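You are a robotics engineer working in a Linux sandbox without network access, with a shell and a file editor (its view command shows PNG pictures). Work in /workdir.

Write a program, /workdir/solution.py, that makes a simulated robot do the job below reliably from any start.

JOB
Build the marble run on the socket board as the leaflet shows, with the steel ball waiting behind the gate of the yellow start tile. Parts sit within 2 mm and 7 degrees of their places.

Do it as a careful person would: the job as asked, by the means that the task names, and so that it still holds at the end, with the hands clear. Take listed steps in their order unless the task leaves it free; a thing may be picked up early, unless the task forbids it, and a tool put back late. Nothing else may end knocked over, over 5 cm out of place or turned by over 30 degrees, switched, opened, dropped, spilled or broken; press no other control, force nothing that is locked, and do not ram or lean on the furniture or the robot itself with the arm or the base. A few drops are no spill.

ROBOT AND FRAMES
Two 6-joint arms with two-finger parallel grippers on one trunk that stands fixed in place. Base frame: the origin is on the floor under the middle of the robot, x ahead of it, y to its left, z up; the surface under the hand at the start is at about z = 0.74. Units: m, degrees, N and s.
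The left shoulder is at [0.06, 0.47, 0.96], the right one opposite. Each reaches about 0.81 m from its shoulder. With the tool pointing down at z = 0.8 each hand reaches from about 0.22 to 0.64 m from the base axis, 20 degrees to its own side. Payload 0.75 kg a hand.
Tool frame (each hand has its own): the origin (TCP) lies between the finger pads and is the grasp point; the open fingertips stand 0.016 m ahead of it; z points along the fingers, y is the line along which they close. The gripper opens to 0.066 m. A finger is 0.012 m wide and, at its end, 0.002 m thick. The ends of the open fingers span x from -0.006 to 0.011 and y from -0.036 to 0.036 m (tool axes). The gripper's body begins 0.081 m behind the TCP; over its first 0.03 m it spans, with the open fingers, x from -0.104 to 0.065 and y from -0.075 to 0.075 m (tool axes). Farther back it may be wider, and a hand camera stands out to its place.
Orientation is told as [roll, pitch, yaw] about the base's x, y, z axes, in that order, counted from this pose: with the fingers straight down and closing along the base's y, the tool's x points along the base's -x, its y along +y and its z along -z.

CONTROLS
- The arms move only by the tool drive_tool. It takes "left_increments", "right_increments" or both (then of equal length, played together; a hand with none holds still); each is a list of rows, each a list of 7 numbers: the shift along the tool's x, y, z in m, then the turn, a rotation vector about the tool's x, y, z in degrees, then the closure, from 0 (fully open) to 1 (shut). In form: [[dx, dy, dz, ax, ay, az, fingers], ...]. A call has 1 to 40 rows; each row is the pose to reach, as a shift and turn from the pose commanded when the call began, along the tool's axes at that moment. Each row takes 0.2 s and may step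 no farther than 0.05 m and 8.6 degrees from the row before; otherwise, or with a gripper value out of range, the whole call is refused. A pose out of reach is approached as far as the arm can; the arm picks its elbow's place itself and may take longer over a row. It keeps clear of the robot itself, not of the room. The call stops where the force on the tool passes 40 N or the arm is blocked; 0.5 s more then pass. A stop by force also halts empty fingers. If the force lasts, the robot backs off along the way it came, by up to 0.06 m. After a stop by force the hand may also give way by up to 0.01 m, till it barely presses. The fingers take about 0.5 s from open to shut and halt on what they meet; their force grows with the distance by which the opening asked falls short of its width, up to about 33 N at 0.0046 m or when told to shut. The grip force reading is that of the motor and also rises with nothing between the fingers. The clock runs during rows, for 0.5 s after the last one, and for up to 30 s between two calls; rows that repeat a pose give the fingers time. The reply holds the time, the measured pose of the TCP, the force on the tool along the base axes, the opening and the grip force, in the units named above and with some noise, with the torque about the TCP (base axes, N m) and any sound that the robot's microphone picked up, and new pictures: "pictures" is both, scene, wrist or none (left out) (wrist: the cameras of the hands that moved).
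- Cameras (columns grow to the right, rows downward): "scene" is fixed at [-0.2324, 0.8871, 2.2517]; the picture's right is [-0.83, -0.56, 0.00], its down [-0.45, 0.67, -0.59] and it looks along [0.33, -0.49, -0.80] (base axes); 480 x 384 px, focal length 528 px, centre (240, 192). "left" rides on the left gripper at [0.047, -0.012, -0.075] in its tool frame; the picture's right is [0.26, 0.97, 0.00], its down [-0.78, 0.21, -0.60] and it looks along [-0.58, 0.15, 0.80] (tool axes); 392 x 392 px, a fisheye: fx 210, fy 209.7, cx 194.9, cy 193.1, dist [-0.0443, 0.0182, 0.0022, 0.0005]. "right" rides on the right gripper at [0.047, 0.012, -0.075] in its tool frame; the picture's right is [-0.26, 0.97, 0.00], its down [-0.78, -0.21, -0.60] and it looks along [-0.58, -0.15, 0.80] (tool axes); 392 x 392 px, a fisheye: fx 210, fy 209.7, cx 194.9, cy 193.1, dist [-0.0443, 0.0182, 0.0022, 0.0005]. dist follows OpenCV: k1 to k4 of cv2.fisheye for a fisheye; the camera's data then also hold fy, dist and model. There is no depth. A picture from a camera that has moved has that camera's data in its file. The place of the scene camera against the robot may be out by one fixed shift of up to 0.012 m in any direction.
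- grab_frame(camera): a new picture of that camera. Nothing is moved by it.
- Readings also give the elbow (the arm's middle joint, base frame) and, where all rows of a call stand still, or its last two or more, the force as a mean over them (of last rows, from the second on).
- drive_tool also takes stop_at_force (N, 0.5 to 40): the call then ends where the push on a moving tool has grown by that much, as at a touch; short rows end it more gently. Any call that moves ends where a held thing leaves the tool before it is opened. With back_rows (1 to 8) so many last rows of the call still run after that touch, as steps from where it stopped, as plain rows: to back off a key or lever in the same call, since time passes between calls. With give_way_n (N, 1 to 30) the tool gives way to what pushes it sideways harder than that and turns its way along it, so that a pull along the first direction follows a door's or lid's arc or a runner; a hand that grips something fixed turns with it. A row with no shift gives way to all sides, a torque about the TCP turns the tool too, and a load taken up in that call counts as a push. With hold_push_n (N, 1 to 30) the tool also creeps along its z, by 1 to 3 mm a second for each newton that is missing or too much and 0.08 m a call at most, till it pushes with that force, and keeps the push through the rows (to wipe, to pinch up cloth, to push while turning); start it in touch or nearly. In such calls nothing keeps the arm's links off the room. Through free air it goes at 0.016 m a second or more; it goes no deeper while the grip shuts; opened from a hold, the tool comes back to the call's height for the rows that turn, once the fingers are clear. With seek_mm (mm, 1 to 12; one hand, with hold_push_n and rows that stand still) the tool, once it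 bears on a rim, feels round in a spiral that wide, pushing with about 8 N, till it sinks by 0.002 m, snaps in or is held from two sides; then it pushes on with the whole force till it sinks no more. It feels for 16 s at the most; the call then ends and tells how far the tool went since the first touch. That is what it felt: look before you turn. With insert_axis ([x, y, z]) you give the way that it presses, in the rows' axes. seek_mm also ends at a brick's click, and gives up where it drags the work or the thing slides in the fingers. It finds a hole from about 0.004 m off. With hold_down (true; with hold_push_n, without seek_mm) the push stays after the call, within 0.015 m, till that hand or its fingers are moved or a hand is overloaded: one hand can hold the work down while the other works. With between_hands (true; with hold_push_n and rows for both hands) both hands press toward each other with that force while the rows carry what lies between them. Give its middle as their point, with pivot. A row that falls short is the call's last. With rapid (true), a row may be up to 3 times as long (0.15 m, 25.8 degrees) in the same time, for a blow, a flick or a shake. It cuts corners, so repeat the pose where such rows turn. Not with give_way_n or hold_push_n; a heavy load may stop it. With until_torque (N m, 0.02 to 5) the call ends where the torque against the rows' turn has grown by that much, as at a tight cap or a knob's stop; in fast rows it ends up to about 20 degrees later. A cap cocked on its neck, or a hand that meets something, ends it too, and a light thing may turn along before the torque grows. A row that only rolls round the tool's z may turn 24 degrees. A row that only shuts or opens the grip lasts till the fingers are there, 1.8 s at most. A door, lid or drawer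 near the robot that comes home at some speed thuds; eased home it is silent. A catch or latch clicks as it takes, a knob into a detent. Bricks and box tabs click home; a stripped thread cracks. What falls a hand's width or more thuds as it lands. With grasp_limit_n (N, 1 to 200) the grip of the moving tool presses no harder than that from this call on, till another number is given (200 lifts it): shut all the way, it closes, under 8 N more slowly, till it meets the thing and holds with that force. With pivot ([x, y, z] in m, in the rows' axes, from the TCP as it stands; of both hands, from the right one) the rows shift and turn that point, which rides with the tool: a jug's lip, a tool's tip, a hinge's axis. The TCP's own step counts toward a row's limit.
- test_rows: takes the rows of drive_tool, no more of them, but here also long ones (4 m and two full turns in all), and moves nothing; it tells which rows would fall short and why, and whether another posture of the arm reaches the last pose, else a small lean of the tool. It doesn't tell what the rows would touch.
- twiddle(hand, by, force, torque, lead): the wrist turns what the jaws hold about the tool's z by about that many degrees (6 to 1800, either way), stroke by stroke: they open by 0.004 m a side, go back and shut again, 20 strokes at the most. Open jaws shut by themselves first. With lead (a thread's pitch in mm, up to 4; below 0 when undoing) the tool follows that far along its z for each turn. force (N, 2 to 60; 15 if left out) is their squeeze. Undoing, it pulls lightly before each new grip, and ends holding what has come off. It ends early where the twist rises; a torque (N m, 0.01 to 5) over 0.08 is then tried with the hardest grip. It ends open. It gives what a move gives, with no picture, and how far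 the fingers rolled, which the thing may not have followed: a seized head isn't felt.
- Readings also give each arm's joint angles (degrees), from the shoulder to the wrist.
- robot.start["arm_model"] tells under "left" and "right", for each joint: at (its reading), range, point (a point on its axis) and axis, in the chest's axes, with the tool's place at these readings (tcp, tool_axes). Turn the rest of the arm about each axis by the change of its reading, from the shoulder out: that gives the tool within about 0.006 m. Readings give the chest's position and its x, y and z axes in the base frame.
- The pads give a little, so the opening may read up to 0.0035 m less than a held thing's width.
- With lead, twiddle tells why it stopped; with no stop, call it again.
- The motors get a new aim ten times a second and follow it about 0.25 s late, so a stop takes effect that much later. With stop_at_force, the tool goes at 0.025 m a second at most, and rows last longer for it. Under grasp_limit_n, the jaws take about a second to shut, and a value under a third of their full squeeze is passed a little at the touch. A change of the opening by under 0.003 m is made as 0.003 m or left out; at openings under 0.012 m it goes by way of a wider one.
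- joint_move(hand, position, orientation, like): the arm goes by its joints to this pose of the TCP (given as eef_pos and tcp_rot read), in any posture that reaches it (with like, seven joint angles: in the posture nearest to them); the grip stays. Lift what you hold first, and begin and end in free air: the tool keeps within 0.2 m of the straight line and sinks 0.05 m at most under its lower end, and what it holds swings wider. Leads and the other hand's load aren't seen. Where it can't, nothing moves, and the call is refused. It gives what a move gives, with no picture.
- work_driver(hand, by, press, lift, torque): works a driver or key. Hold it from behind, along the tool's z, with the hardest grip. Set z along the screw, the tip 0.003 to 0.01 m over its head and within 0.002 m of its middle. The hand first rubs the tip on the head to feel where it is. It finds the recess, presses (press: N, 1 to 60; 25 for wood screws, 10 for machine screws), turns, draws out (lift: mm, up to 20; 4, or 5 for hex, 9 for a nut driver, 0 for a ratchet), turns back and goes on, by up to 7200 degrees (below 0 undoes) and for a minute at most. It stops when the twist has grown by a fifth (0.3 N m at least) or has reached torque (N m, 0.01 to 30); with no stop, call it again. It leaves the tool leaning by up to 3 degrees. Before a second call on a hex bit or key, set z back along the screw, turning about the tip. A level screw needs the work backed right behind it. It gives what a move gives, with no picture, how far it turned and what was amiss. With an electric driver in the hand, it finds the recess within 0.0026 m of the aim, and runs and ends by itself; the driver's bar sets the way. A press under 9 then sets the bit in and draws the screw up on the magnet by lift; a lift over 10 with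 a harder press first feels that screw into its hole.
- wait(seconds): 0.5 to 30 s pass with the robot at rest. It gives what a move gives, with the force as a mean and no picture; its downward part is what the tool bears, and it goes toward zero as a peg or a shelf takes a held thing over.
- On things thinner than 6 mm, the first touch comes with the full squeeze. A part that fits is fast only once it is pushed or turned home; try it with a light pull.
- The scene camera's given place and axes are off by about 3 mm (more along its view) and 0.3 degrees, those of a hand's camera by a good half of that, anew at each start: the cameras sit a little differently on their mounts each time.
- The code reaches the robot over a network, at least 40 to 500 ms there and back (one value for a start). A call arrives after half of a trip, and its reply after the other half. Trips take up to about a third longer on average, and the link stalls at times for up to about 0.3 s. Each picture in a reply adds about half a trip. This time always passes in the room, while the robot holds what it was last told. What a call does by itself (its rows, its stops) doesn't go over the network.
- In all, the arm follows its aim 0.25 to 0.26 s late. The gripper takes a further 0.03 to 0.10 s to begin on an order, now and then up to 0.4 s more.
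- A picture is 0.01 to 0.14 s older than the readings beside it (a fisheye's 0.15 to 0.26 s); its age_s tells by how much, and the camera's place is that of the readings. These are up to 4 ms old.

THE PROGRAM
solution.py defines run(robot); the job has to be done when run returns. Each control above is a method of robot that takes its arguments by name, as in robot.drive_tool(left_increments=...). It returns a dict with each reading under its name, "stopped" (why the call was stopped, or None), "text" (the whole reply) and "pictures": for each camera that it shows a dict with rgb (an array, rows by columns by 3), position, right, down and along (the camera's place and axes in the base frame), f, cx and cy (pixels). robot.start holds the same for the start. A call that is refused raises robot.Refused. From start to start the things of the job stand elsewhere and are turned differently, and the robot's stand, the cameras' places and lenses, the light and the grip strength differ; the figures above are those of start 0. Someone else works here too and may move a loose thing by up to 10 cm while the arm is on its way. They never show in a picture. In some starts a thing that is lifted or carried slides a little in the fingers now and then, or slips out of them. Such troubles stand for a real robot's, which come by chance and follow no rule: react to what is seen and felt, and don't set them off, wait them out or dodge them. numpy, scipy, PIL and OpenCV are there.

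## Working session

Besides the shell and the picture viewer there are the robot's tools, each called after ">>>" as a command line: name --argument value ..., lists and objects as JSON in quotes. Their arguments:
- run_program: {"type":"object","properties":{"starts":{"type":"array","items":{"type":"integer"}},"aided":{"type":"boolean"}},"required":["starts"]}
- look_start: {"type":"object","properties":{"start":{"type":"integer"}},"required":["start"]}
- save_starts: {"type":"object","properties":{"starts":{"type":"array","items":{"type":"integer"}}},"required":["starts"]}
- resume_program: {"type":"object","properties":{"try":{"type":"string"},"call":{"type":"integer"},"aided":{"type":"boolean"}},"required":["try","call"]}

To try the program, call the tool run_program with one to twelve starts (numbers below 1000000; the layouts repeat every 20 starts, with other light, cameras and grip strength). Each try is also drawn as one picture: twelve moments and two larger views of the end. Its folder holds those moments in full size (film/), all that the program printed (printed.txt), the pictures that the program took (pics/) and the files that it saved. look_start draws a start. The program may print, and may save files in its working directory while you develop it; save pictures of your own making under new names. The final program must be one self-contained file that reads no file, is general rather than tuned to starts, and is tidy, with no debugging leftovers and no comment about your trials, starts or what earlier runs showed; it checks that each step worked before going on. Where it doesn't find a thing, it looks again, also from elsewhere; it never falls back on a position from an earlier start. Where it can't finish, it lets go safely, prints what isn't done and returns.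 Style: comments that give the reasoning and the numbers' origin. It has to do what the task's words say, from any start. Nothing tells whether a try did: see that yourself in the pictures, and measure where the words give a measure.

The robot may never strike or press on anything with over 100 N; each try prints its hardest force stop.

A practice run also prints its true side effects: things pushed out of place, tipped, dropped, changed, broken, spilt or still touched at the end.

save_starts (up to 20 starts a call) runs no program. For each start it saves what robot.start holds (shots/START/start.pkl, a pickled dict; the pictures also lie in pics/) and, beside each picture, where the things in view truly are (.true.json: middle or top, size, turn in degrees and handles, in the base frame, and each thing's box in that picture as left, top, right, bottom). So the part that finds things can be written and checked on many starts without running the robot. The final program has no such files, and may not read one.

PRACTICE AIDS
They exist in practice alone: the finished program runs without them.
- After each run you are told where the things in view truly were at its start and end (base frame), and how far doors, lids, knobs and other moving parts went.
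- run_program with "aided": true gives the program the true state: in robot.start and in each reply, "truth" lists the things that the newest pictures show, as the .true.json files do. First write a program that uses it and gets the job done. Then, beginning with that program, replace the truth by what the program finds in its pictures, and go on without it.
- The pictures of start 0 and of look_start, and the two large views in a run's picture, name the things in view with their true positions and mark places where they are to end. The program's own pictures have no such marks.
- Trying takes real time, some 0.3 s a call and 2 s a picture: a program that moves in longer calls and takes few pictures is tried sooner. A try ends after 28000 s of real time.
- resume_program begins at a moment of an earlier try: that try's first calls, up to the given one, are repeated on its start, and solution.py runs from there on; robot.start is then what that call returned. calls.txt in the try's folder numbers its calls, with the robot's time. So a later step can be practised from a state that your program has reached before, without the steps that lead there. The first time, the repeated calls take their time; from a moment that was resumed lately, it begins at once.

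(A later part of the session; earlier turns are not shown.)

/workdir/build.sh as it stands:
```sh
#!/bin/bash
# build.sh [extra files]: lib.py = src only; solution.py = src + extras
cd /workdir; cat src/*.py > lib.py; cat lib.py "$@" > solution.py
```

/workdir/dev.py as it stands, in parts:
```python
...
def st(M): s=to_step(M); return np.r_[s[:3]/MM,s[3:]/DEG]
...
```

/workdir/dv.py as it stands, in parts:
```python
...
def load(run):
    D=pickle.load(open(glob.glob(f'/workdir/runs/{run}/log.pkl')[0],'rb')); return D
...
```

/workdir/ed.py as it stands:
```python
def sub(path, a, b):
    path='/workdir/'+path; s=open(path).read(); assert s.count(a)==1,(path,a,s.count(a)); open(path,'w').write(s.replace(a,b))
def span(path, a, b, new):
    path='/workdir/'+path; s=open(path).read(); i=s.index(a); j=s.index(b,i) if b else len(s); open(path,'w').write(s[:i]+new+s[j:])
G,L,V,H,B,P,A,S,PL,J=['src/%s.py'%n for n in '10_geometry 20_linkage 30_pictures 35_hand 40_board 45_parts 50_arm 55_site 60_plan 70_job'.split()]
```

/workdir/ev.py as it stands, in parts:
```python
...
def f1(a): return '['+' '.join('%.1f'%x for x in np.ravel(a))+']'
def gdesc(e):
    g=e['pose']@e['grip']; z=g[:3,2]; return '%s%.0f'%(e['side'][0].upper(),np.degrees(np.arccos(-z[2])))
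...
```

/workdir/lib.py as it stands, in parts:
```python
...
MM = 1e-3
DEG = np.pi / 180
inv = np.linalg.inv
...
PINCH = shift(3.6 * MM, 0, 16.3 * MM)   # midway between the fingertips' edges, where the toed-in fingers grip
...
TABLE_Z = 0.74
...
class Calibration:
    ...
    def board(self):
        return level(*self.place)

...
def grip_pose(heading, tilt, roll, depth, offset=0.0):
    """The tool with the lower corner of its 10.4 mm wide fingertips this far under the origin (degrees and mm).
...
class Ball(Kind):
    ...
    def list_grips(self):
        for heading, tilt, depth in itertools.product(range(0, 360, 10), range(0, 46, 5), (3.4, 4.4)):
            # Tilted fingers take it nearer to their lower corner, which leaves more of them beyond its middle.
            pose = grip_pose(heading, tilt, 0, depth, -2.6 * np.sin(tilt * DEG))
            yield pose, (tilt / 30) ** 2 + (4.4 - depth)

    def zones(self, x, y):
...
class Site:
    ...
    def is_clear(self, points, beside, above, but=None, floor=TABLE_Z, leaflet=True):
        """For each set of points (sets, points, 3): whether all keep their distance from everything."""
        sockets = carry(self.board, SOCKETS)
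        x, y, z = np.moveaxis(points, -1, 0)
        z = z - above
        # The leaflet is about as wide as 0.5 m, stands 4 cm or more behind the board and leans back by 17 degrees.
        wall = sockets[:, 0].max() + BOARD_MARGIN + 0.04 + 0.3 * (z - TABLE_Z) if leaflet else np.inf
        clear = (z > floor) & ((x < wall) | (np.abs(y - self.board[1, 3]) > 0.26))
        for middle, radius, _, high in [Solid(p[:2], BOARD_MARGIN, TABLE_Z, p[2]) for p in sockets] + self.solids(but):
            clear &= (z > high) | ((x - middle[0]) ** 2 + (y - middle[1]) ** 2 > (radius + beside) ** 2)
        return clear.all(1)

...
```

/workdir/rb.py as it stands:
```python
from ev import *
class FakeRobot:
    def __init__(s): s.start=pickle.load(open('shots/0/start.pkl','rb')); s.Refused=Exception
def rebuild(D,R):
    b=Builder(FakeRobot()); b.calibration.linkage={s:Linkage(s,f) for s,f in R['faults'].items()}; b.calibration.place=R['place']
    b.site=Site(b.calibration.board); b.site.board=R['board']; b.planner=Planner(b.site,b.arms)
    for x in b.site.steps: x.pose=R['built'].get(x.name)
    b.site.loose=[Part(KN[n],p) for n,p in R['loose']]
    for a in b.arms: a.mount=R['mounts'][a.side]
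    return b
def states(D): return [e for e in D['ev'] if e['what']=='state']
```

```bash
cd /workdir && export OMP_NUM_THREADS=1 OPENBLAS_NUM_THREADS=1 && python3 - <<'E'
from ed import *
sub(S,'''        clear = (z > floor) & ((x < wall) | (np.abs(y - self.board[1, 3]) > 0.26))
''','''        aside = np.abs(y - self.board[1, 3])
        clear = (z > floor) & ((x < wall) | (aside > 0.26))
        # Beyond the trays' far corners the table is not ours; a basket there is 0.09 m high.
        clear &= (z > TABLE_Z + 0.09) | (aside < 0.45 - beside) | (x < self.board[0, 3] + 0.04 - beside)
''')
E
./build.sh dev.py && (timeout 500 python3 t34.py 0,1,2,3,4,5,6,7,8,9 > o1.txt & timeout 500 python3 t34.py 10,11,12,13,14,15,16,17,18,19 > o2.txt; wait) ; cat o1.txt o2.txt > plan_after.txt; diff <(sed 's/r[0-9]\/[0-9]:[^ ]* //g' plan_before.txt)  <(sed 's/r[0-9]\/[0-9]:[^ ]* //g' plan_after.txt) | grep '^>' ; echo; diff <(sed 's/ bend.*//; s/ start.*//' plan_before.txt) <(sed 's/ bend.*//; s/ start.*//' plan_after.txt)
```

```text
>  0 bend/3:R20 bend/2:R0L15 catch/4:R0 start/1:R0L10 R23:R36 R34:R9 R12:R10L4 ball:
>  1 bend/2:R5L25 bend/3:R25 start/1:R5L10 catch/4:R0 R23:R37 R12:R10L11 R34:R9 ball:
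>  2 bend/3:R30 bend/2:R10L25 catch/4:R0 start/1:R10L10 R23:R38 R34:R19 R12:R0L32 ball:
>  3 bend/3:R15L40 bend/2:R15L15 catch/4:R15 start/1:R15L0 R34:R34 R23:R15L23 R12:R20L1 ball:
>  4 bend/3:R30 bend/2:R5L10 catch/4:R0 start/1:R5L0 R23:R5L22 R34:R19 R12:R10L9 ball:
>  6 start/1:R0R30 bend/2:R15 catch/4:R0L5 bend/3:R0L5 R12:R26 R23:R10L9 R34:R5L4 ball:
> 10 bend/3:R30 bend/2:R0L15 catch/4:R0 start/1:R0L15 R23:R0L24 R34:R14 R12:R15L1 ball:
> 13 bend/2:R0L10 bend/3:R0 start/1:R0L0 catch/4:R0 R23:R20 R12:R0L4 R34:R9 ball:
> 14 bend/3:R30 bend/2:R10L25 catch/4:R0 start/1:R5L10 R23:R41 R34:R14 R12:R15L9 ball:
> 15 bend/3:R10 bend/2:R0L0 catch/4:R0 start/1:R0L0 R23:R20 R34:R9 R12:R0L9 ball:
> 17 bend/2:R0L25 bend/3:R10 start/1:R0L10 catch/4:R0 R23:R30 R12:R0L6 R34:R9 ball:
> 18 bend/3:R25 catch/4:R0 bend/2:R0L0 start/1:R0L0 R34:R9 R23:R0L6 R12:R0L9 ball:

2c2
<  1 r1/2:L25 r2/2:L25 r3/2:L25 r1/3:L0R25 r1/1:L0 r2/1:L0 r3/1:L0 r4/1:L0
---
>  1 r1/2:L25 r2/2:L25 r3/2:L25 r1/3:L0R25 r1/1:L0 r2/1:L0 r3/1:L0 r4/1:L15
```

```bash
cd /workdir && export OMP_NUM_THREADS=1 OPENBLAS_NUM_THREADS=1 && python3 - <<'E'
from ed import *
sub(S,'''        aside = np.abs(y - self.board[1, 3])
        clear = (z > floor) & ((x < wall) | (aside > 0.26))
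        # Beyond the trays' far corners the table is not ours; a basket there is 0.09 m high.
        clear &= (z > TABLE_Z + 0.09) | (aside < 0.45 - beside) | (x < self.board[0, 3] + 0.04 - beside)
''','''        ahead, aside = x - self.board[0, 3], y - self.board[1, 3]
        clear = (z > floor) & ((x < wall) | (np.abs(aside) > 0.26))
        # The basket, 0.09 m high, begins just beyond the far right corner of the tiles' tray.
        clear &= (z > TABLE_Z + 0.09) | (aside > beside - 0.45) | (ahead < 0.04 - beside)
''')
E
./build.sh dev.py; python3 - <<'E'
from rb import *
for r in sorted(glob.glob('runs/0[12]*/log.pkl')):
    try: D=pickle.load(open(r,'rb'))
    except Exception as e: continue
    if 'ev' not in D: continue
    leg=None
    for e in D['ev']:
        if 'ball' in e['step']:
            if e['what']=='approach': leg=e
            if e['what']=='set_gap' and e['asked']==0 and leg is not None:
                P=e['tool']@PINCH; lo=P[2,3]-5.2*MM*abs(P[2,0])
                print(r[5:-8],gdesc(leg),'ball z %.1f'%((leg['pose'][2,3]-TABLE_Z)*1e3),'lowest corner %.1f'%((lo-TABLE_Z)*1e3),'depth %.1f'%((leg['pose'][2,3]-lo)*1e3),'gap %.1f'%(e['gap']*1e3), f1(st(inv(P)@leg['pose'])[:3]))
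E
```

```text
013_start25 R45 ball z 22.0 lowest corner 18.6 depth 3.3 gap 0.0 [1.3 0.4 -0.8]
013_start25 R45 ball z 22.0 lowest corner 18.8 depth 3.2 gap 0.0 [3.1 1.6 -2.4]
013_start25 R45 ball z 22.0 lowest corner 17.9 depth 4.0 gap 0.0 [1.0 -0.4 -1.4]
013_start25 R45 ball z 22.0 lowest corner 18.2 depth 3.8 gap 0.0 [1.4 -0.4 -1.5]
014_start25 R45 ball z 20.0 lowest corner 16.0 depth 4.0 gap 10.9 [2.8 -0.3 -3.2]
015_start46 R30 ball z 22.0 lowest corner 18.8 depth 3.2 gap 11.1 [1.8 -0.2 -1.8]
015_start47 R15 ball z 15.9 lowest corner 12.1 depth 3.8 gap 11.0 [0.1 1.4 -2.6]
016_start46 R30 ball z 21.5 lowest corner 17.7 depth 3.8 gap 11.1 [2.1 0.5 -2.7]
017_start63 R30 ball z 18.2 lowest corner 14.2 depth 4.1 gap 10.9 [1.1 0.1 -2.4]
022_start104 R15 ball z 16.6 lowest corner 12.3 depth 4.3 gap 10.8 [0.9 0.9 -3.3]
022_start104 L10 ball z 19.0 lowest corner 15.5 depth 3.5 gap 10.8 [0.8 0.3 -2.8]
022_start108 R15 ball z 17.4 lowest corner 13.8 depth 3.6 gap 11.0 [1.1 -0.0 -2.6]
022_start108 L20 ball z 20.8 lowest corner 16.2 depth 4.6 gap 11.0 [-0.0 -0.0 -3.0]
022_start111 R45 ball z 16.6 lowest corner 13.1 depth 3.5 gap 10.9 [2.9 -0.8 -2.6]
025_start112 R0 ball z 17.5 lowest corner 12.9 depth 4.6 gap 15.4 [-1.5 -0.0 -4.6]
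025_start112 R0 ball z 18.1 lowest corner 14.4 depth 3.7 gap 11.0 [1.3 0.3 -3.7]
025_start112 L15 ball z 20.7 lowest corner 16.6 depth 4.1 gap 11.0 [-0.2 -0.3 -2.8]
025_start113 R40 ball z 16.5 lowest corner 12.9 depth 3.6 gap 10.9 [3.1 -0.7 -2.9]
025_start115 R45 ball z 16.1 lowest corner 12.6 depth 3.5 gap 10.7 [2.8 -0.4 -2.6]
025_start116 R15 ball z 17.1 lowest corner 13.0 depth 4.2 gap 10.9 [1.1 0.1 -3.2]
025_start116 L10 ball z 19.4 lowest corner 17.0 depth 2.3 gap 10.9 [-1.2 -1.1 -1.3]
025_start117 R10 ball z 17.4 lowest corner 13.4 depth 3.9 gap 10.9 [0.8 -0.3 -3.2]
025_start117 L30 ball z 20.0 lowest corner 17.6 depth 2.4 gap 10.9 [1.7 0.3 -0.7]
```

```bash
cd /workdir && python3 - <<'E'
from ed import *
sub(P,'''range(0, 46, 5), (3.4, 4.4)):
            # Tilted fingers take it nearer to their lower corner, which leaves more of them beyond its middle.
            pose = grip_pose(heading, tilt, 0, depth, -2.6 * np.sin(tilt * DEG))
            yield pose, (tilt / 30) ** 2 + (4.4 - depth)
''','''range(0, 46, 5), (2.8, 3.6)):
            # Tilted fingers take it nearer to their lower corner, which leaves more of them beyond its middle.
            # From 4.5 mm under its middle they would meet its post, which is wider.
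            pose = grip_pose(heading, tilt, 0, depth, -2.6 * np.sin(tilt * DEG))
            yield pose, (tilt / 30) ** 2 + (3.6 - depth)
''')
E
./build.sh dev.py; python3 -c "import solution"
```

```text
(no output)
```

>>> run_program --starts '[121,122,123,126,134,138,130,124]'

```text
start 121: the program ran to its end; ended at 827 s after 515 calls; force stops 0; side effects: none; picture: runs/026_start121/film.png
truly, at the start (base frame, m): socket board middle [0.541, -0.012, 0.748], turned -91.0 degrees; teal riser middle [0.402, 0.359, 0.75], turned -83.0 degrees; teal riser middle [0.402, 0.271, 0.75], turned -101.0 degrees; teal riser middle [0.474, 0.359, 0.75], turned -70.0 degrees; teal riser middle [0.474, 0.271, 0.75], turned -87.0 degrees; teal riser middle [0.546, 0.359, 0.75], turned -106.0 degrees; teal riser middle [0.543, 0.243, 0.751], turned -103.0 degrees; teal riser middle [0.641, 0.386, 0.752], turned -174.0 degrees; teal riser middle [0.618, 0.243, 0.751], turned 11.0 degrees; yellow start tile middle [0.398, -0.389, 0.754], turned -13.0 degrees; white bend tile middle [0.489, -0.278, 0.751], turned 77.0 degrees; white bend tile middle [0.496, -0.386, 0.751], turned 12.0 degrees; orange catch tile middle [0.395, -0.281, 0.751], turned -123.0 degrees; short track rail middle [0.557, -0.278, 0.754], turned -88.0 degrees; long track rail middle [0.605, -0.329, 0.754], turned -88.0 degrees; short track rail middle [0.56, -0.382, 0.754], turned -88.0 degrees
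truly, at the end (base frame, m): socket board middle [0.541, -0.012, 0.748], turned -91.0 degrees; teal riser middle [0.491, 0.139, 0.79], turned -91.0 degrees; teal riser middle [0.491, 0.138, 0.78], turned -151.0 degrees; teal riser middle [0.492, 0.138, 0.76], turned -151.0 degrees; teal riser middle [0.492, 0.138, 0.77], turned -151.0 degrees; teal riser middle [0.595, 0.077, 0.77], turned -149.0 degrees; teal riser middle [0.595, 0.077, 0.76], turned -30.0 degrees; yellow start tile middle [0.491, 0.139, 0.803], turned -32.0 degrees; white bend tile middle [0.592, -0.104, 0.77], turned 28.0 degrees; white bend tile middle [0.595, 0.077, 0.79], turned 92.0 degrees; orange catch tile middle [0.487, -0.162, 0.76], turned -151.0 degrees; short track rail middle [0.543, 0.107, 0.796], turned 148.0 degrees; short track rail middle [0.539, -0.133, 0.766], turned -151.0 degrees; steel ball middle [0.484, 0.144, 0.812], turned 129.0 degrees; tile tray middle [0.494, -0.333, 0.746], turned -88.0 degrees; riser tray middle [0.51, 0.315, 0.744], turned -90.0 degrees
clock 827 calls 515 shots 134

start 122: the program ran to its end; ended at 639 s after 403 calls; force stops 0; side effects: none; picture: runs/026_start122/film.png
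truly, at the start (base frame, m): socket board middle [0.556, 0.005, 0.748], turned -87.0 degrees; teal riser middle [0.402, 0.359, 0.75], turned -83.0 degrees; teal riser middle [0.4, 0.243, 0.751], turned 28.0 degrees; teal riser middle [0.474, 0.359, 0.75], turned -70.0 degrees; teal riser middle [0.471, 0.287, 0.75], turned 87.0 degrees; teal riser middle [0.546, 0.359, 0.75], turned -106.0 degrees; teal riser middle [0.546, 0.271, 0.75], turned -78.0 degrees; teal riser middle [0.618, 0.359, 0.75], turned -95.0 degrees; teal riser middle [0.618, 0.271, 0.75], turned -66.0 degrees; yellow start tile middle [0.391, -0.407, 0.754], turned -13.0 degrees; white bend tile middle [0.481, -0.296, 0.751], turned 77.0 degrees; white bend tile middle [0.489, -0.404, 0.751], turned 12.0 degrees; orange catch tile middle [0.388, -0.299, 0.751], turned -123.0 degrees; short track rail middle [0.549, -0.296, 0.754], turned -88.0 degrees; long track rail middle [0.597, -0.346, 0.754], turned -88.0 degrees; short track rail middle [0.553, -0.4, 0.754], turned -88.0 degrees
truly, at the end (base frame, m): socket board middle [0.556, 0.005, 0.748], turned -87.0 degrees; teal riser middle [0.496, 0.152, 0.77], turned -147.0 degrees; teal riser middle [0.603, 0.097, 0.76], turned -28.0 degrees; teal riser middle [0.496, 0.152, 0.76], turned -147.0 degrees; teal riser middle [0.495, 0.152, 0.78], turned -27.0 degrees; teal riser middle [0.613, -0.082, 0.76], turned -87.0 degrees; teal riser middle [0.603, 0.097, 0.77], turned -88.0 degrees; yellow start tile middle [0.495, 0.152, 0.803], turned -27.0 degrees; white bend tile middle [0.613, -0.083, 0.77], turned 33.0 degrees; white bend tile middle [0.602, 0.098, 0.79], turned 92.0 degrees; orange catch tile middle [0.512, -0.148, 0.76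], turned -147.0 degrees; short track rail middle [0.549, -0.296, 0.754], turned -88.0 degrees; long track rail middle [0.607, 0.009, 0.781], turned -87.0 degrees; short track rail middle [0.553, -0.4, 0.754], turned -88.0 degrees; steel ball middle [0.439, -0.351, 0.757], turned 92.0 degrees; tile tray middle [0.485, -0.35, 0.746], turned -88.0 degrees
Trouble: no arm can look at the long track rail
Trouble: no arm can look at the long track rail
Trouble: no arm can look at the long track rail
Trouble: no arm can look at the long track rail
Not done: the rail from tower 2 to 3; the rail from tower 3 to 4; the rail from tower 1 to 2; the ball behind the gate
clock 639 calls 403 shots 108

start 123: the program ran to its end; ended at 1022 s after 534 calls; force stops 0; side effects: none; picture: runs/026_start123/film.png
truly, at the start (base frame, m): socket board middle [0.557, 0.11, 0.748], turned -95.0 degrees; teal riser middle [0.404, 0.477, 0.75], turned 74.0 degrees; teal riser middle [0.401, 0.343, 0.751], turned -150.0 degrees; teal riser middle [0.474, 0.487, 0.751], turned -170.0 degrees; teal riser middle [0.473, 0.353, 0.75], turned -108.0 degrees; teal riser middle [0.546, 0.459, 0.75], turned -106.0 degrees; teal riser middle [0.546, 0.371, 0.75], turned -78.0 degrees; teal riser middle [0.618, 0.459, 0.75], turned -95.0 degrees; teal riser middle [0.618, 0.371, 0.75], turned -66.0 degrees; yellow start tile middle [0.391, -0.297, 0.754], turned -14.0 degrees; white bend tile middle [0.482, -0.187, 0.751], turned 76.0 degrees; white bend tile middle [0.489, -0.295, 0.751], turned 11.0 degrees; orange catch tile middle [0.388, -0.189, 0.751], turned -124.0 degrees; short track rail middle [0.55, -0.187, 0.754], turned -89.0 degrees; long track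 rail middle [0.598, -0.238, 0.754], turned -89.0 degrees; short track rail middle [0.553, -0.291, 0.754], turned -89.0 degrees
truly, at the end (base frame, m): socket board middle [0.557, 0.11, 0.748], turned -95.0 degrees; teal riser middle [0.518, 0.264, 0.79], turned -35.0 degrees; teal riser middle [0.518, 0.264, 0.77], turned 85.0 degrees; teal riser middle [0.518, 0.264, 0.76], turned 145.0 degrees; teal riser middle [0.617, 0.195, 0.76], turned -96.0 degrees; teal riser middle [0.518, 0.264, 0.78], turned -155.0 degrees; teal riser middle [0.617, 0.195, 0.77], turned -96.0 degrees; teal riser middle [0.616, 0.195, 0.78], turned -97.0 degrees; yellow start tile middle [0.518, 0.264, 0.803], turned -36.0 degrees; white bend tile middle [0.616, 0.195, 0.79], turned 83.0 degrees; white bend tile middle [0.601, 0.016, 0.77], turned 27.0 degrees; orange catch tile middle [0.492, -0.034, 0.76], turned -155.0 degrees; short track rail middle [0.546, -0.01, 0.766], turned -156.0 degrees; long track rail middle [0.608, 0.105, 0.781], turned -94.0 degrees; short track rail middle [0.567, 0.231, 0.796], turned 146.0 degrees; tile tray middle [0.486, -0.241, 0.746], turned -89.0 degrees
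truly, parts that move: blue release key slides from 0 (shut) to 5 (open) mm: -0 at the start, -0 to -0 on the way, -0 at the end
clock 1022 calls 534 shots 144

start 126: the program ran to its end; ended at 1081 s after 596 calls; force stops 0; side effects: none; picture: runs/026_start126/film.png
truly, at the start (base frame, m): socket board middle [0.498, 0.093, 0.748], turned 99.0 degrees; teal riser middle [0.352, 0.459, 0.75], turned -83.0 degrees; teal riser middle [0.352, 0.371, 0.75], turned -101.0 degrees; teal riser middle [0.427, 0.445, 0.75], turned -82.0 degrees; teal riser middle [0.424, 0.371, 0.75], turned -87.0 degrees; teal riser middle [0.496, 0.459, 0.75], turned -106.0 degrees; teal riser middle [0.496, 0.371, 0.75], turned -78.0 degrees; teal riser middle [0.572, 0.488, 0.751], turned 134.0 degrees; teal riser middle [0.581, 0.389, 0.75], turned -115.0 degrees; yellow start tile middle [0.366, -0.303, 0.754], turned -16.0 degrees; white bend tile middle [0.462, -0.197, 0.751], turned 74.0 degrees; white bend tile middle [0.458, -0.323, 0.751], turned -165.0 degrees; orange catch tile middle [0.368, -0.195, 0.751], turned -126.0 degrees; short track rail middle [0.53, -0.201, 0.754], turned -91.0 degrees; long track rail middle [0.575, -0.254, 0.754], turned -91.0 degrees; short track rail middle [0.528, -0.305, 0.754], turned -91.0 degrees
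truly, at the end (base frame, m): socket board middle [0.498, 0.093, 0.748], turned 99.0 degrees; teal riser middle [0.432, 0.174, 0.76], turned 38.0 degrees; teal riser middle [0.572, -0.047, 0.76], turned -22.0 degrees; teal riser middle [0.46, -0.004, 0.77], turned -81.0 degrees; teal riser middle [0.573, -0.047, 0.78], turned -140.0 degrees; teal riser middle [0.46, -0.004, 0.76], turned -141.0 degrees; teal riser middle [0.459, -0.004, 0.78], turned 159.0 degrees; teal riser middle [0.572, -0.047, 0.77], turned -140.0 degrees; yellow start tile middle [0.573, -0.047, 0.803], turned 159.0 degrees; white bend tile middle [0.432, 0.174, 0.77], turned -142.0 degrees; white bend tile middle [0.459, -0.004, 0.79], turned -80.0 degrees; orange catch tile middle [0.526, 0.249, 0.76], turned 39.0 degrees; short track rail middle [0.479, 0.211, 0.766], turned -141.0 degrees; long track rail middle [0.445, 0.086, 0.781], turned -82.0 degrees; short track rail middle [0.515, -0.025, 0.796], turned -20.0 degrees; steel ball middle [0.581, -0.05, 0.812], turned 149.0 degrees
clock 1080 calls 596 shots 145

start 134: the program ran to its end; ended at 685 s after 449 calls; force stops 0; side effects: none; picture: runs/026_start134/film.png
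truly, at the start (base frame, m): socket board middle [0.548, 0.007, 0.748], turned -86.0 degrees; teal riser middle [0.402, 0.359, 0.75], turned -83.0 degrees; teal riser middle [0.404, 0.287, 0.75], turned 22.0 degrees; teal riser middle [0.474, 0.359, 0.75], turned -70.0 degrees; teal riser middle [0.474, 0.271, 0.75], turned -87.0 degrees; teal riser middle [0.546, 0.359, 0.75], turned -106.0 degrees; teal riser middle [0.546, 0.271, 0.75], turned -78.0 degrees; teal riser middle [0.618, 0.359, 0.75], turned -95.0 degrees; teal riser middle [0.618, 0.271, 0.75], turned -66.0 degrees; yellow start tile middle [0.408, -0.381, 0.754], turned -17.0 degrees; white bend tile middle [0.506, -0.276, 0.751], turned 73.0 degrees; white bend tile middle [0.506, -0.384, 0.751], turned 8.0 degrees; orange catch tile middle [0.412, -0.273, 0.751], turned -127.0 degrees; short track rail middle [0.574, -0.28, 0.754], turned -92.0 degrees; long track rail middle [0.618, -0.334, 0.754], turned -92.0 degrees; short track rail middle [0.57, -0.384, 0.754], turned -92.0 degrees
truly, at the end (base frame, m): socket board middle [0.548, 0.007, 0.748], turned -86.0 degrees; teal riser middle [0.487, 0.154, 0.77], turned -146.0 degrees; teal riser middle [0.487, 0.154, 0.78], turned -87.0 degrees; teal riser middle [0.594, 0.1, 0.76], turned -146.0 degrees; teal riser middle [0.487, 0.154, 0.76], turned -146.0 degrees; teal riser middle [0.594, 0.1, 0.77], turned -86.0 degrees; yellow start tile middle [0.488, 0.154, 0.803], turned -27.0 degrees; white bend tile middle [0.606, -0.08, 0.77], turned 31.0 degrees; white bend tile middle [0.594, 0.101, 0.79], turned 95.0 degrees; orange catch tile middle [0.505, -0.146, 0.76], turned -146.0 degrees; short track rail middle [0.574, -0.28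, 0.754], turned -92.0 degrees; long track rail middle [0.601, 0.011, 0.78], turned -86.0 degrees; short track rail middle [0.57, -0.384, 0.754], turned -92.0 degrees; steel ball middle [0.46, -0.328, 0.757], turned 88.0 degrees; tile tray middle [0.506, -0.33, 0.746], turned -92.0 degrees; riser tray middle [0.51, 0.315, 0.744], turned -90.0 degrees
Trouble: the teal riser is no longer where it was seen
Trouble: the fingers missed the long track rail
Trouble: the fingers missed the long track rail
Trouble: no arm can look at the long track rail
Trouble: no arm can look at the long track rail
Trouble: no arm can look at the long track rail
Trouble: no arm can look at the long track rail
Not done: the rail from tower 2 to 3; the rail from tower 3 to 4; the rail from tower 1 to 2; the ball behind the gate
clock 685 calls 449 shots 123

start 138: the program ran to its end; ended at 921 s after 483 calls; force stops 0; side effects: none; picture: runs/026_start138/film.png
truly, at the start (base frame, m): socket board middle [0.442, 0.082, 0.748], turned -84.0 degrees; teal riser middle [0.302, 0.459, 0.75], turned -83.0 degrees; teal riser middle [0.302, 0.371, 0.75], turned -101.0 degrees; teal riser middle [0.374, 0.459, 0.75], turned -70.0 degrees; teal riser middle [0.374, 0.371, 0.75], turned -87.0 degrees; teal riser middle [0.446, 0.459, 0.75], turned -106.0 degrees; teal riser middle [0.446, 0.371, 0.75], turned -78.0 degrees; teal riser middle [0.518, 0.459, 0.75], turned -95.0 degrees; teal riser middle [0.518, 0.371, 0.75], turned -66.0 degrees; yellow start tile middle [0.314, -0.299, 0.754], turned -15.0 degrees; white bend tile middle [0.408, -0.191, 0.751], turned 75.0 degrees; white bend tile middle [0.412, -0.299, 0.751], turned 10.0 degrees; orange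 catch tile middle [0.314, -0.191, 0.751], turned -125.0 degrees; short track rail middle [0.476, -0.193, 0.754], turned -90.0 degrees; long track rail middle [0.522, -0.245, 0.754], turned -90.0 degrees; short track rail middle [0.476, -0.297, 0.754], turned -90.0 degrees
truly, at the end (base frame, m): socket board middle [0.442, 0.082, 0.748], turned -84.0 degrees; teal riser middle [0.376, 0.226, 0.78], turned -145.0 degrees; teal riser middle [0.484, 0.177, 0.78], turned -146.0 degrees; teal riser middle [0.484, 0.177, 0.77], turned -144.0 degrees; teal riser middle [0.376, 0.226, 0.76], turned 156.0 degrees; teal riser middle [0.485, 0.177, 0.76], turned -144.0 degrees; teal riser middle [0.376, 0.226, 0.77], turned 155.0 degrees; yellow start tile middle [0.375, 0.226, 0.803], turned -24.0 degrees; white bend tile middle [0.502, -0.002, 0.77], turned 37.0 degrees; white bend tile middle [0.484, 0.177, 0.79], turned 92.0 degrees; orange catch tile middle [0.405, -0.072, 0.76], turned -146.0 degrees; short track rail middle [0.454, -0.038, 0.766], turned -144.0 degrees; long track rail middle [0.492, 0.088, 0.781], turned -84.0 degrees; short track rail middle [0.43, 0.202, 0.796], turned 157.0 degrees; tile tray middle [0.409, -0.246, 0.746], turned -90.0 degrees; riser tray middle [0.41, 0.415, 0.744], turned -90.0 degrees
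Trouble: the left arm was stopped: stopped in row 25 (left hand): the held thing left the tool; the commanded pose is now the measured one
clock 921 calls 483 shots 129

start 130: the program ran to its end; ended at 898 s after 534 calls; force stops 0; side effects: none; picture: runs/026_start130/film.png
truly, at the start (base frame, m): socket board middle [0.52, 0.041, 0.748], turned -89.0 degrees; teal riser middle [0.352, 0.409, 0.75], turned -83.0 degrees; teal riser middle [0.352, 0.321, 0.75], turned -101.0 degrees; teal riser middle [0.424, 0.409, 0.75], turned -70.0 degrees; teal riser middle [0.423, 0.297, 0.75], turned -49.0 degrees; teal riser middle [0.496, 0.409, 0.75], turned -106.0 degrees; teal riser middle [0.498, 0.288, 0.751], turned 94.0 degrees; teal riser middle [0.568, 0.409, 0.75], turned -95.0 degrees; teal riser middle [0.568, 0.307, 0.75], turned -155.0 degrees; yellow start tile middle [0.363, -0.333, 0.754], turned -15.0 degrees; white bend tile middle [0.457, -0.225, 0.751], turned 75.0 degrees; white bend tile middle [0.461, -0.333, 0.751], turned 10.0 degrees; orange catch tile middle [0.363, -0.225, 0.751], turned -125.0 degrees; short track rail middle [0.525, -0.226, 0.754], turned -90.0 degrees; long track rail middle [0.571, -0.278, 0.754], turned -90.0 degrees; short track rail middle [0.525, -0.33, 0.754], turned -90.0 degrees
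truly, at the end (base frame, m): socket board middle [0.52, 0.041, 0.748], turned -89.0 degrees; teal riser middle [0.465, 0.19, 0.76], turned -149.0 degrees; teal riser middle [0.464, 0.191, 0.78], turned 151.0 degrees; teal riser middle [0.464, 0.191, 0.79], turned -149.0 degrees; teal riser middle [0.465, 0.19, 0.77], turned -89.0 degrees; teal riser middle [0.571, 0.133, 0.78], turned -89.0 degrees; teal riser middle [0.57, 0.132, 0.76], turned -149.0 degrees; teal riser middle [0.571, 0.133, 0.77], turned -149.0 degrees; yellow start tile middle [0.464, 0.191, 0.803], turned -29.0 degrees; white bend tile middle [0.574, -0.048, 0.77], turned 31.0 degrees; white bend tile middle [0.571, 0.133, 0.79], turned 91.0 degrees; orange catch tile middle [0.471, -0.11, 0.76], turned -149.0 degrees; short track rail middle [0.524, -0.078, 0.766], turned -149.0 degrees; long track rail middle [0.572, 0.042, 0.781], turned 91.0 degrees; short track rail middle [0.518, 0.162, 0.796], turned -28.0 degrees; tile tray middle [0.458, -0.279, 0.746], turned -90.0 degrees
truly, parts that move: blue release key slides from 0 (shut) to 5 (open) mm: -0 at the start, -0 to -0 on the way, -0 at the end
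Trouble: the teal riser is no longer where it was seen
clock 898 calls 534 shots 143

start 124: the program ran to its end; ended at 865 s after 519 calls; force stops 0; side effects: none; picture: runs/026_start124/film.png
truly, at the start (base frame, m): socket board middle [0.495, 0.097, 0.748], turned -96.0 degrees; teal riser middle [0.352, 0.459, 0.75], turned -83.0 degrees; teal riser middle [0.352, 0.371, 0.75], turned -101.0 degrees; teal riser middle [0.424, 0.459, 0.75], turned -70.0 degrees; teal riser middle [0.424, 0.371, 0.75], turned -87.0 degrees; teal riser middle [0.496, 0.459, 0.75], turned -106.0 degrees; teal riser middle [0.496, 0.371, 0.75], turned -78.0 degrees; teal riser middle [0.568, 0.459, 0.75], turned -95.0 degrees; teal riser middle [0.587, 0.354, 0.751], turned 14.0 degrees; yellow start tile middle [0.352, -0.304, 0.754], turned -9.0 degrees; white bend tile middle [0.435, -0.187, 0.751], turned 81.0 degrees; white bend tile middle [0.45, -0.294, 0.751], turned 16.0 degrees; orange catch tile middle [0.342, -0.196, 0.751], turned -119.0 degrees; short track rail middle [0.503, -0.182, 0.754], turned -84.0 degrees; long track rail middle [0.554, -0.23, 0.754], turned -84.0 degrees; short track rail middle [0.513, -0.286, 0.754], turned -84.0 degrees
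truly, at the end (base frame, m): socket board middle [0.495, 0.097, 0.748], turned -96.0 degrees; teal riser middle [0.461, 0.252, 0.77], turned 143.0 degrees; teal riser middle [0.461, 0.252, 0.76], turned -157.0 degrees; teal riser middle [0.557, 0.181, 0.78], turned -156.0 degrees; teal riser middle [0.557, 0.18, 0.77], turned 144.0 degrees; teal riser middle [0.557, 0.18, 0.76], turned -96.0 degrees; teal riser middle [0.461, 0.252, 0.78], turned -37.0 degrees; yellow start tile middle [0.46, 0.251, 0.803], turned -37.0 degrees; white bend tile middle [0.537, 0.002, 0.77], turned 24.0 degrees; white bend tile middle [0.557, 0.18, 0.79], turned 84.0 degrees; orange catch tile middle [0.427, -0.046, 0.76], turned -156.0 degrees; short track rail middle [0.509, 0.215, 0.796], turned -36.0 degrees; long track rail middle [0.547, 0.091, 0.781], turned 83.0 degrees; short track rail middle [0.483, -0.022, 0.766], turned 23.0 degrees; tile tray middle [0.442, -0.242, 0.746], turned -84.0 degrees; riser tray middle [0.46, 0.415, 0.744], turned -90.0 degrees
Trouble: the teal riser is no longer where it was seen
clock 865 calls 519 shots 133
```

```bash
cd /workdir; export OMP_NUM_THREADS=1 OPENBLAS_NUM_THREADS=1; python3 ev.py 026; for r in 122 134; do echo; python3 ev.py 026_start$r 'rail from|recover' | sed 's/#[0-9]* trac [^;]*;//g; s/B [0-9/]*;//g' | cut -c1-900; done
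```

```text
026_start121 r1/2:L30.. r2/2:L31... r3/2:L30.. r1/3:L0R25.. r1/1:L0.. r2/1:L0.. r3/1:L0.. r4/1:L0... bend/2:R5L30... bend/3:R25... start/1:R5L10... catch/4:R0.. rail23:R16.. rail12:R10L40....X[-0.5 -0.1 5.1 -12.5 4.6 0.1] rail34:R0.. ball:R25L20 str2:+3.4 str3:-0.7 str1:-0.4 str4:-0.6 final:
026_start122 r1/3:L0R30.... r1/2:L25.. r2/2:L25.. r3/2:L25.. r1/1:L0.. r2/1:L0.. r3/1:L0.. r4/1:L10.. bend/3:R30... bend/2:R10L25.. catch/4:R0.. start/1:R10L10.. rail23:R18....X[nan nan nan nan nan nan]T recover387:T recover392:T recover396:T
026_start123 r1/3:L40... r1/2:L20.. r2/2:L20.. r3/2:L20... r1/1:L0... r2/1:L4.. r3/1:L0.... r4/1:L0.. bend/3:R15L40.. bend/2:R15L20... catch/4:R15.. start/1:R15L0... rail34:R30..X[0.1 -0.1 1.7 1.0 -1.3 -0.3] rail23:R15L25.. rail12:R20L9.. ball:R30L20 str3:+1.6 str2:-2.2 str4:+0.2 str1:-0.3 final:
026_start124 r1/3:TL25..... recover42: r1/2:L5.. r2/2:L0.. r3/2:L0.. r1/1:L0.. r2/1:L0.. r3/1:L0.. r4/1:L5.. bend/3:R30.. bend/2:R5L0.... catch/4:R0.. start/1:R5L0... rail34:R10.. rail23:R5L25.. rail12:R10L0.. ball:R15L10 str3:+0.5 str2:+1.0 str4:+0.5 str1:-0.6 final:
026_start126 r1/1:L0R25.... r2/1:L0R25.. r3/1:L0R25.. r4/1:L0R25... r1/2:L15...... r2/2:L15... r3/2:L15.... r1/3:L0... start/1:R30.. bend/2:R15.. catch/4:R0L5.. bend/3:R0L5.. rail12:R15... rail23:R15L0.. rail34:R0L5... ball:R30 str1:+0.3 str2:+1.4 str4:-0.1 str3:-1.0 final:
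026_start130 r1/3:TL0R30... recover48: r1/2:L15.. r2/2:L15... r3/2:L15.. r1/1:L0.. r2/1:L0... r3/1:L0... r4/1:L0.. bend/3:R30.. bend/2:R0L15... catch/4:R0.. start/1:R15L0.. rail23:R0L30.. rail34:R5.... rail12:R20L10.. ball:R25L20 str3:-0.4 str2:-0.6 str4:+0.1 str1:-0.2 final:
026_start134 r1/3:L0R30... r1/2:L25.. r2/2:L25.. r3/2:L25... r1/1:L0.. r2/1:L0.. r3/1:TL0... recover165: r4/1:L10.. bend/3:R30... bend/2:R10L25.. catch/4:R0.. start/1:R10L10.. rail23:R22TR18TR11...X[nan nan nan nan nan nan]T recover349: recover383: recover433:T recover438:T recover442:T
026_start138 r1/3:L25.. r1/2:L0.. r2/2:L0.. r3/2:L0.. r1/1:L0.. r2/1:L0.. r3/1:L5.. r4/1:L10.. bend/3:R25... catch/4:R0.. bend/2:R0L0T recover258: start/1:R0L0.. rail34:R0.. rail23:R5L15.. rail12:R0L0.. ball:R5L10 str3:+1.4 str4:-1.5 str2:-3.9 str1:+0.3 final:


== the rail from tower 2 to 3 t=566: #98 appr 85/104 [-0.1 -0.4 0.8 0.5 -1.0 0.6]; 
  LEG R18 final c14.6 n=360; LU1; #99 pick 74/92 [-0.1 -0.3 0.1 0.4 0.1 -0.2]; gap 11.8 held[-0.0 -0.4 -0.6 0.2 0.1 -0.2]
   #100 inse 69/91 [-0.2 -0.1 0.3 0.7 -0.1 -0.1];    LU2; #101 inse 65/92 [-0.1 -0.3 -0.1 0.8 0.3 -0.2];    LU3; #102 inse 64/92 [-0.1 -0.2 0.3 0.3 0.1 -0.3];    LU3; #103 inse 65/92 [-0.0 -0.1 0.1 1.0 0.1 -0.1];       #104 chec 57/96 [-1.8 -0.0 -0.0 0.6 0.4 0.2]; CHECK False [nan nan nan nan nan nan] TROUBLE(n=387) no arm can look at the long track rail; 
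== recover387 t=619:  TROUBLE(n=392) no arm can look at the long track rail; 
== recover392 t=627:  TROUBLE(n=396) no arm can look at the long track rail; 
== recover396 t=632:  TROUBLE(n=400) no arm can look at the long track rail;


== recover165 t=224:   #53 chec 102/102 [0.3 0.1 -0.1 -0.1 0.2 1.2]; CHECK True [0.3 0.1 -0.1 -0.1 0.2 1.2]  #54 chec 86/102 [0.0 -0.3 0.1 0.1 0.2 0.2]; CHECK True [0.0 -0.3 0.1 0.1 0.2 0.2]  #55 chec 97/102 [-0.1 0.0 0.0 0.1 -0.2 -0.5]; CHECK True [-0.1 0.0 0.0 0.1 -0.2 -0.5] 
== the rail from tower 2 to 3 t=472: #98 appr 78/100 [0.7 -1.9 -1.7 0.3 -0.3 0.1]; 
  LEG R22 final c12.1 n=344; LU0; TROUBLE(n=349) the fingers missed the long track rail; 
== recover349 t=491:   #100 chec 90/93 [0.5 0.6 -0.5 0.0 0.1 -0.0]; CHECK True [0.5 0.6 -0.5 0.0 0.1 -0.0]  #101 chec 80/80 [0.3 0.1 0.1 -0.7 -0.2 0.3]; CHECK True [0.3 0.1 0.1 -0.7 -0.2 0.3]  #102 chec 84/87 [0.2 1.0 0.5 -0.2 0.1 0.2]; CHECK True [0.2 1.0 0.5 -0.2 0.1 0.2]  #103 chec 85/89 [-0.7 0.1 0.6 -0.3 -0.2 0.1]; CHECK True [-0.7 0.1 0.6 -0.3 -0.2 0.1] 
== the rail from tower 2 to 3 t=535: #106 appr 54/72 [-0.1 -0.7 -0.1 0.2 -0.5 0.2]; 
  LEG R18 final c12.1 n=380; TROUBLE(n=383) the fingers missed the long track rail; 
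== recover383 t=568:   #108 chec 89/95 [0.4 0.8 0.1 0.0 0.4 0.0]; CHECK True [0.4 0.8 0.1 0.0 0.4 0.0]  #109 chec 80/80 [0.2 0.1 0.3 -0.2 0.1 0.2]; CHECK True [0.2 0.1 0.3 -0.2 0.1 0.2]  #110 chec 81/86 [0.3 1.1 0.7 0.5 0.2 -0.0]; CHECK True [0.3 1.1 0.7 0.5 0.2 -0.0]  #111 chec 85/88 [-0.8 0.2 0.7 -0.2 -0.2 0.1]; CHECK True [-0.8 0.2 0.7 -0.2 -0.2 0.1] 
== the rail from tower 2 to 3 t=612: #114 appr 56/72 [-0.5 -0.7 0.9 6.2 -1.7 0.4]; 
  LEG R11 final c13.0 n=414; #115 pick 48/61 [-0.3 0.7 1.5 -7.8 1.4 -0.2]; gap 12.1 held[-0.3 0.6 0.8 -7.8 1.2 -0.2]
   #116 inse 40/60 [-0.2 0.2 0.2 -0.3 -0.3 -0.3];    LU2; #117 inse 42/84 [-0.0 0.2 0.0 0.1 0.1 0.4];    LU2; #118 inse 39/61 [0.0 -0.1 0.0 -0.0 0.2 0.2];       #119 chec 53/96 [-0.3 -1.0 3.4 -1.8 -0.1 0.8]; CHECK False [nan nan nan nan nan nan] TROUBLE(n=433) no arm can look at the long track rail; 
== recover433 t=668:  TROUBLE(n=438) no arm can look at the long track rail; 
== recover438 t=675:  TROUBLE(n=442) no arm can look at the long track rail; 
== recover442 t=679:  TROUBLE(n=446) no arm can look at the long track rail;
```

```bash
cd /workdir && export OMP_NUM_THREADS=1 OPENBLAS_NUM_THREADS=1; timeout 500 python3 t26.py 1,2,3,14,10,0,7,8; cat t31.py t36.py t18.py a1.py
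```

```text
 1 23 R-38r17/1.9 L-43r34/4.7 -> R+37r23 F7.7 1s | 34 R +9r0 /0.0      -      -> R +9r0  F0.5 0s
 2 23 R+44r28/4.9 L-43r34/4.5 -> R-38r30 F13.1 1s | 34 R+19r0 /0.2      -      -> R+19r0  F1.1 0s
 3 23      -      L-26r17/1.4 -> R+15r0  r12.4 1s | 34 R-39r0 /0.3 L-36r28/2.7 -> R-34r0  F1.2 0s
14 23 R+44r28/4.5 L-43r34/4.2 -> R+41r34 F11.9 1s | 34 R+14r0 /0.2      -      -> R+14r0  F0.9 0s
10 23 R-37r23/4.2 L-26r17/1.3 -> R +0r0  r10.4 1s | 34 R+14r0 /0.1 L-44r44/7.3 -> R+14r0  F0.7 0s
 0 23 R-39r6 /0.9 L-23r11/1.1 -> R-36r12 F3.0 0s | 34 R +9r0 /0.0 L-39r34/5.1 -> R +9r0  F0.5 0s
 7 23 R-38r17/1.5 L-26r17/1.3 -> R-38r18 F5.0 0s | 34 R +9r0 /0.0 L-43r38/5.6 -> R +9r0  F0.5 0s
 8 23 R+47r28/6.2 L-27r6 /0.5 -> R -5r0  r8.2 1s | 34 R-29r6 /0.2 L-37r34/3.8 -> R-29r6  F1.0 0s
from rb import *
D=load(sys.argv[1]); a,b=int(sys.argv[2]),int(sys.argv[3])
for k in range(a,b):
    S=D['shots'][k]; t=S['tool']
    print(k,S['n'],S['tag'],S['side'],f1(t[:3,3]*1e3),'tilt %.0f'%np.degrees(np.arccos(-t[2,2])),' | '.join('%s %d/%d @%s'%(e['kind'][:10],e['fit'][2],e['fit'][3],f1(e['fit'][0][:3,3]*1e3)) for e in D['ev'] if e['shot']==k and e['what']=='locate')[:400])
# t36.py RUN n0 n1: the pinch against the planned grip, call by call
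from rb import *
D=load(sys.argv[1]); n0,n1=int(sys.argv[2]),int(sys.argv[3]); R=states(D)[0]
leg=[e for e in D['ev'] if e['what']=='approach' and e['n']<=n0][-1]; side=leg['side']; L=Linkage(side,R['faults'][side]); want=leg['pose']@leg['grip']@PINCH
print('part',f1(leg['pose'][:3,3]*1e3),'grip tilt %.0f roll %.0f'%(np.degrees(np.arcsin(-leg['grip'][2,0])),np.degrees(np.arcsin(leg['grip'][2,1]))),'pinch in part',f1((leg['grip']@PINCH)[:3,3]*1e3))
for n,name,tag,k,o in D['log']:
    if n0<=n<=n1 and name=='drive_tool':
        q=read_joints(side,o); P=L.tool(q)@PINCH
        print(' ',n,len(k.get(side+'_increments',[])),'in part',f1((inv(leg['pose'])@P-inv(leg['pose'])@want)[:3,3]*1e3),'rot',f1(st(inv(want)@P)[3:]),'q',' '.join('%.2f'%x for x in q/DEG),'F',o[side+'_force'],'gap %.1f'%(o[side+'_finger_gap']*1e3))
# t18.py RUN first_shot last_shot: the held part against its seat, call by call
from rb import *
D=load(sys.argv[1]); k0,k1=int(sys.argv[2]),int(sys.argv[3]); R=states(D)[0]
side=D['shots'][k0]['side']; L=Linkage(side,R['faults'][side]); held=seat=None
evs=[e for e in D['ev'] if k0<=e['shot']<=k1]
for n,name,tag,k,o in D['log']:
    if not D['shots'][k0]['n']<=n<=D['shots'][k1]['n']: continue
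    if name=='grab_frame':
        i=[i for i,s in enumerate(D['shots']) if s['n']==n][0]
        f=[e for e in evs if e['shot']==i and e['what']=='locate' and e['phase'] in('insert','check')]
        seat=([e['seat'] for e in evs if e['shot']==i and e['what']=='track_seat']+[seat])[0]
        if f: held=inv(D['shots'][i]['tool'])@f[0]['fit'][0]; kind=KN[f[0]['kind']]; P=f[0]['fit'][0]
        print('shot',i,f1(st(inv(kind.turned_like(seat,P))@P))); continue
    q=read_joints(side,o); P=L.tool(q)@held
    print(' ',n,len(k.get(side+'_increments',[])),f1(st(inv(kind.turned_like(seat,P))@P)),'q',' '.join('%.2f'%x for x in q/DEG),'F',o[side+'_force'])
from ev import *
D=load(sys.argv[1]); ks=[int(k) for k in sys.argv[2].split(',')]
S=int(sys.argv[3]) if len(sys.argv)>3 else 3; crop=int(sys.argv[4]) if len(sys.argv)>4 else 100; over=int(sys.argv[5]) if len(sys.argv)>5 else 1
ims=[]
for k in ks:
    im=show(D,k,S,crop or None,over=bool(over)); cv2.putText(im,str(k),(5,20),0,0.7,(255,0,0),2); ims.append(im)
mont(ims,int(sys.argv[6]) if len(sys.argv)>6 else 3,'v/a.png')
```

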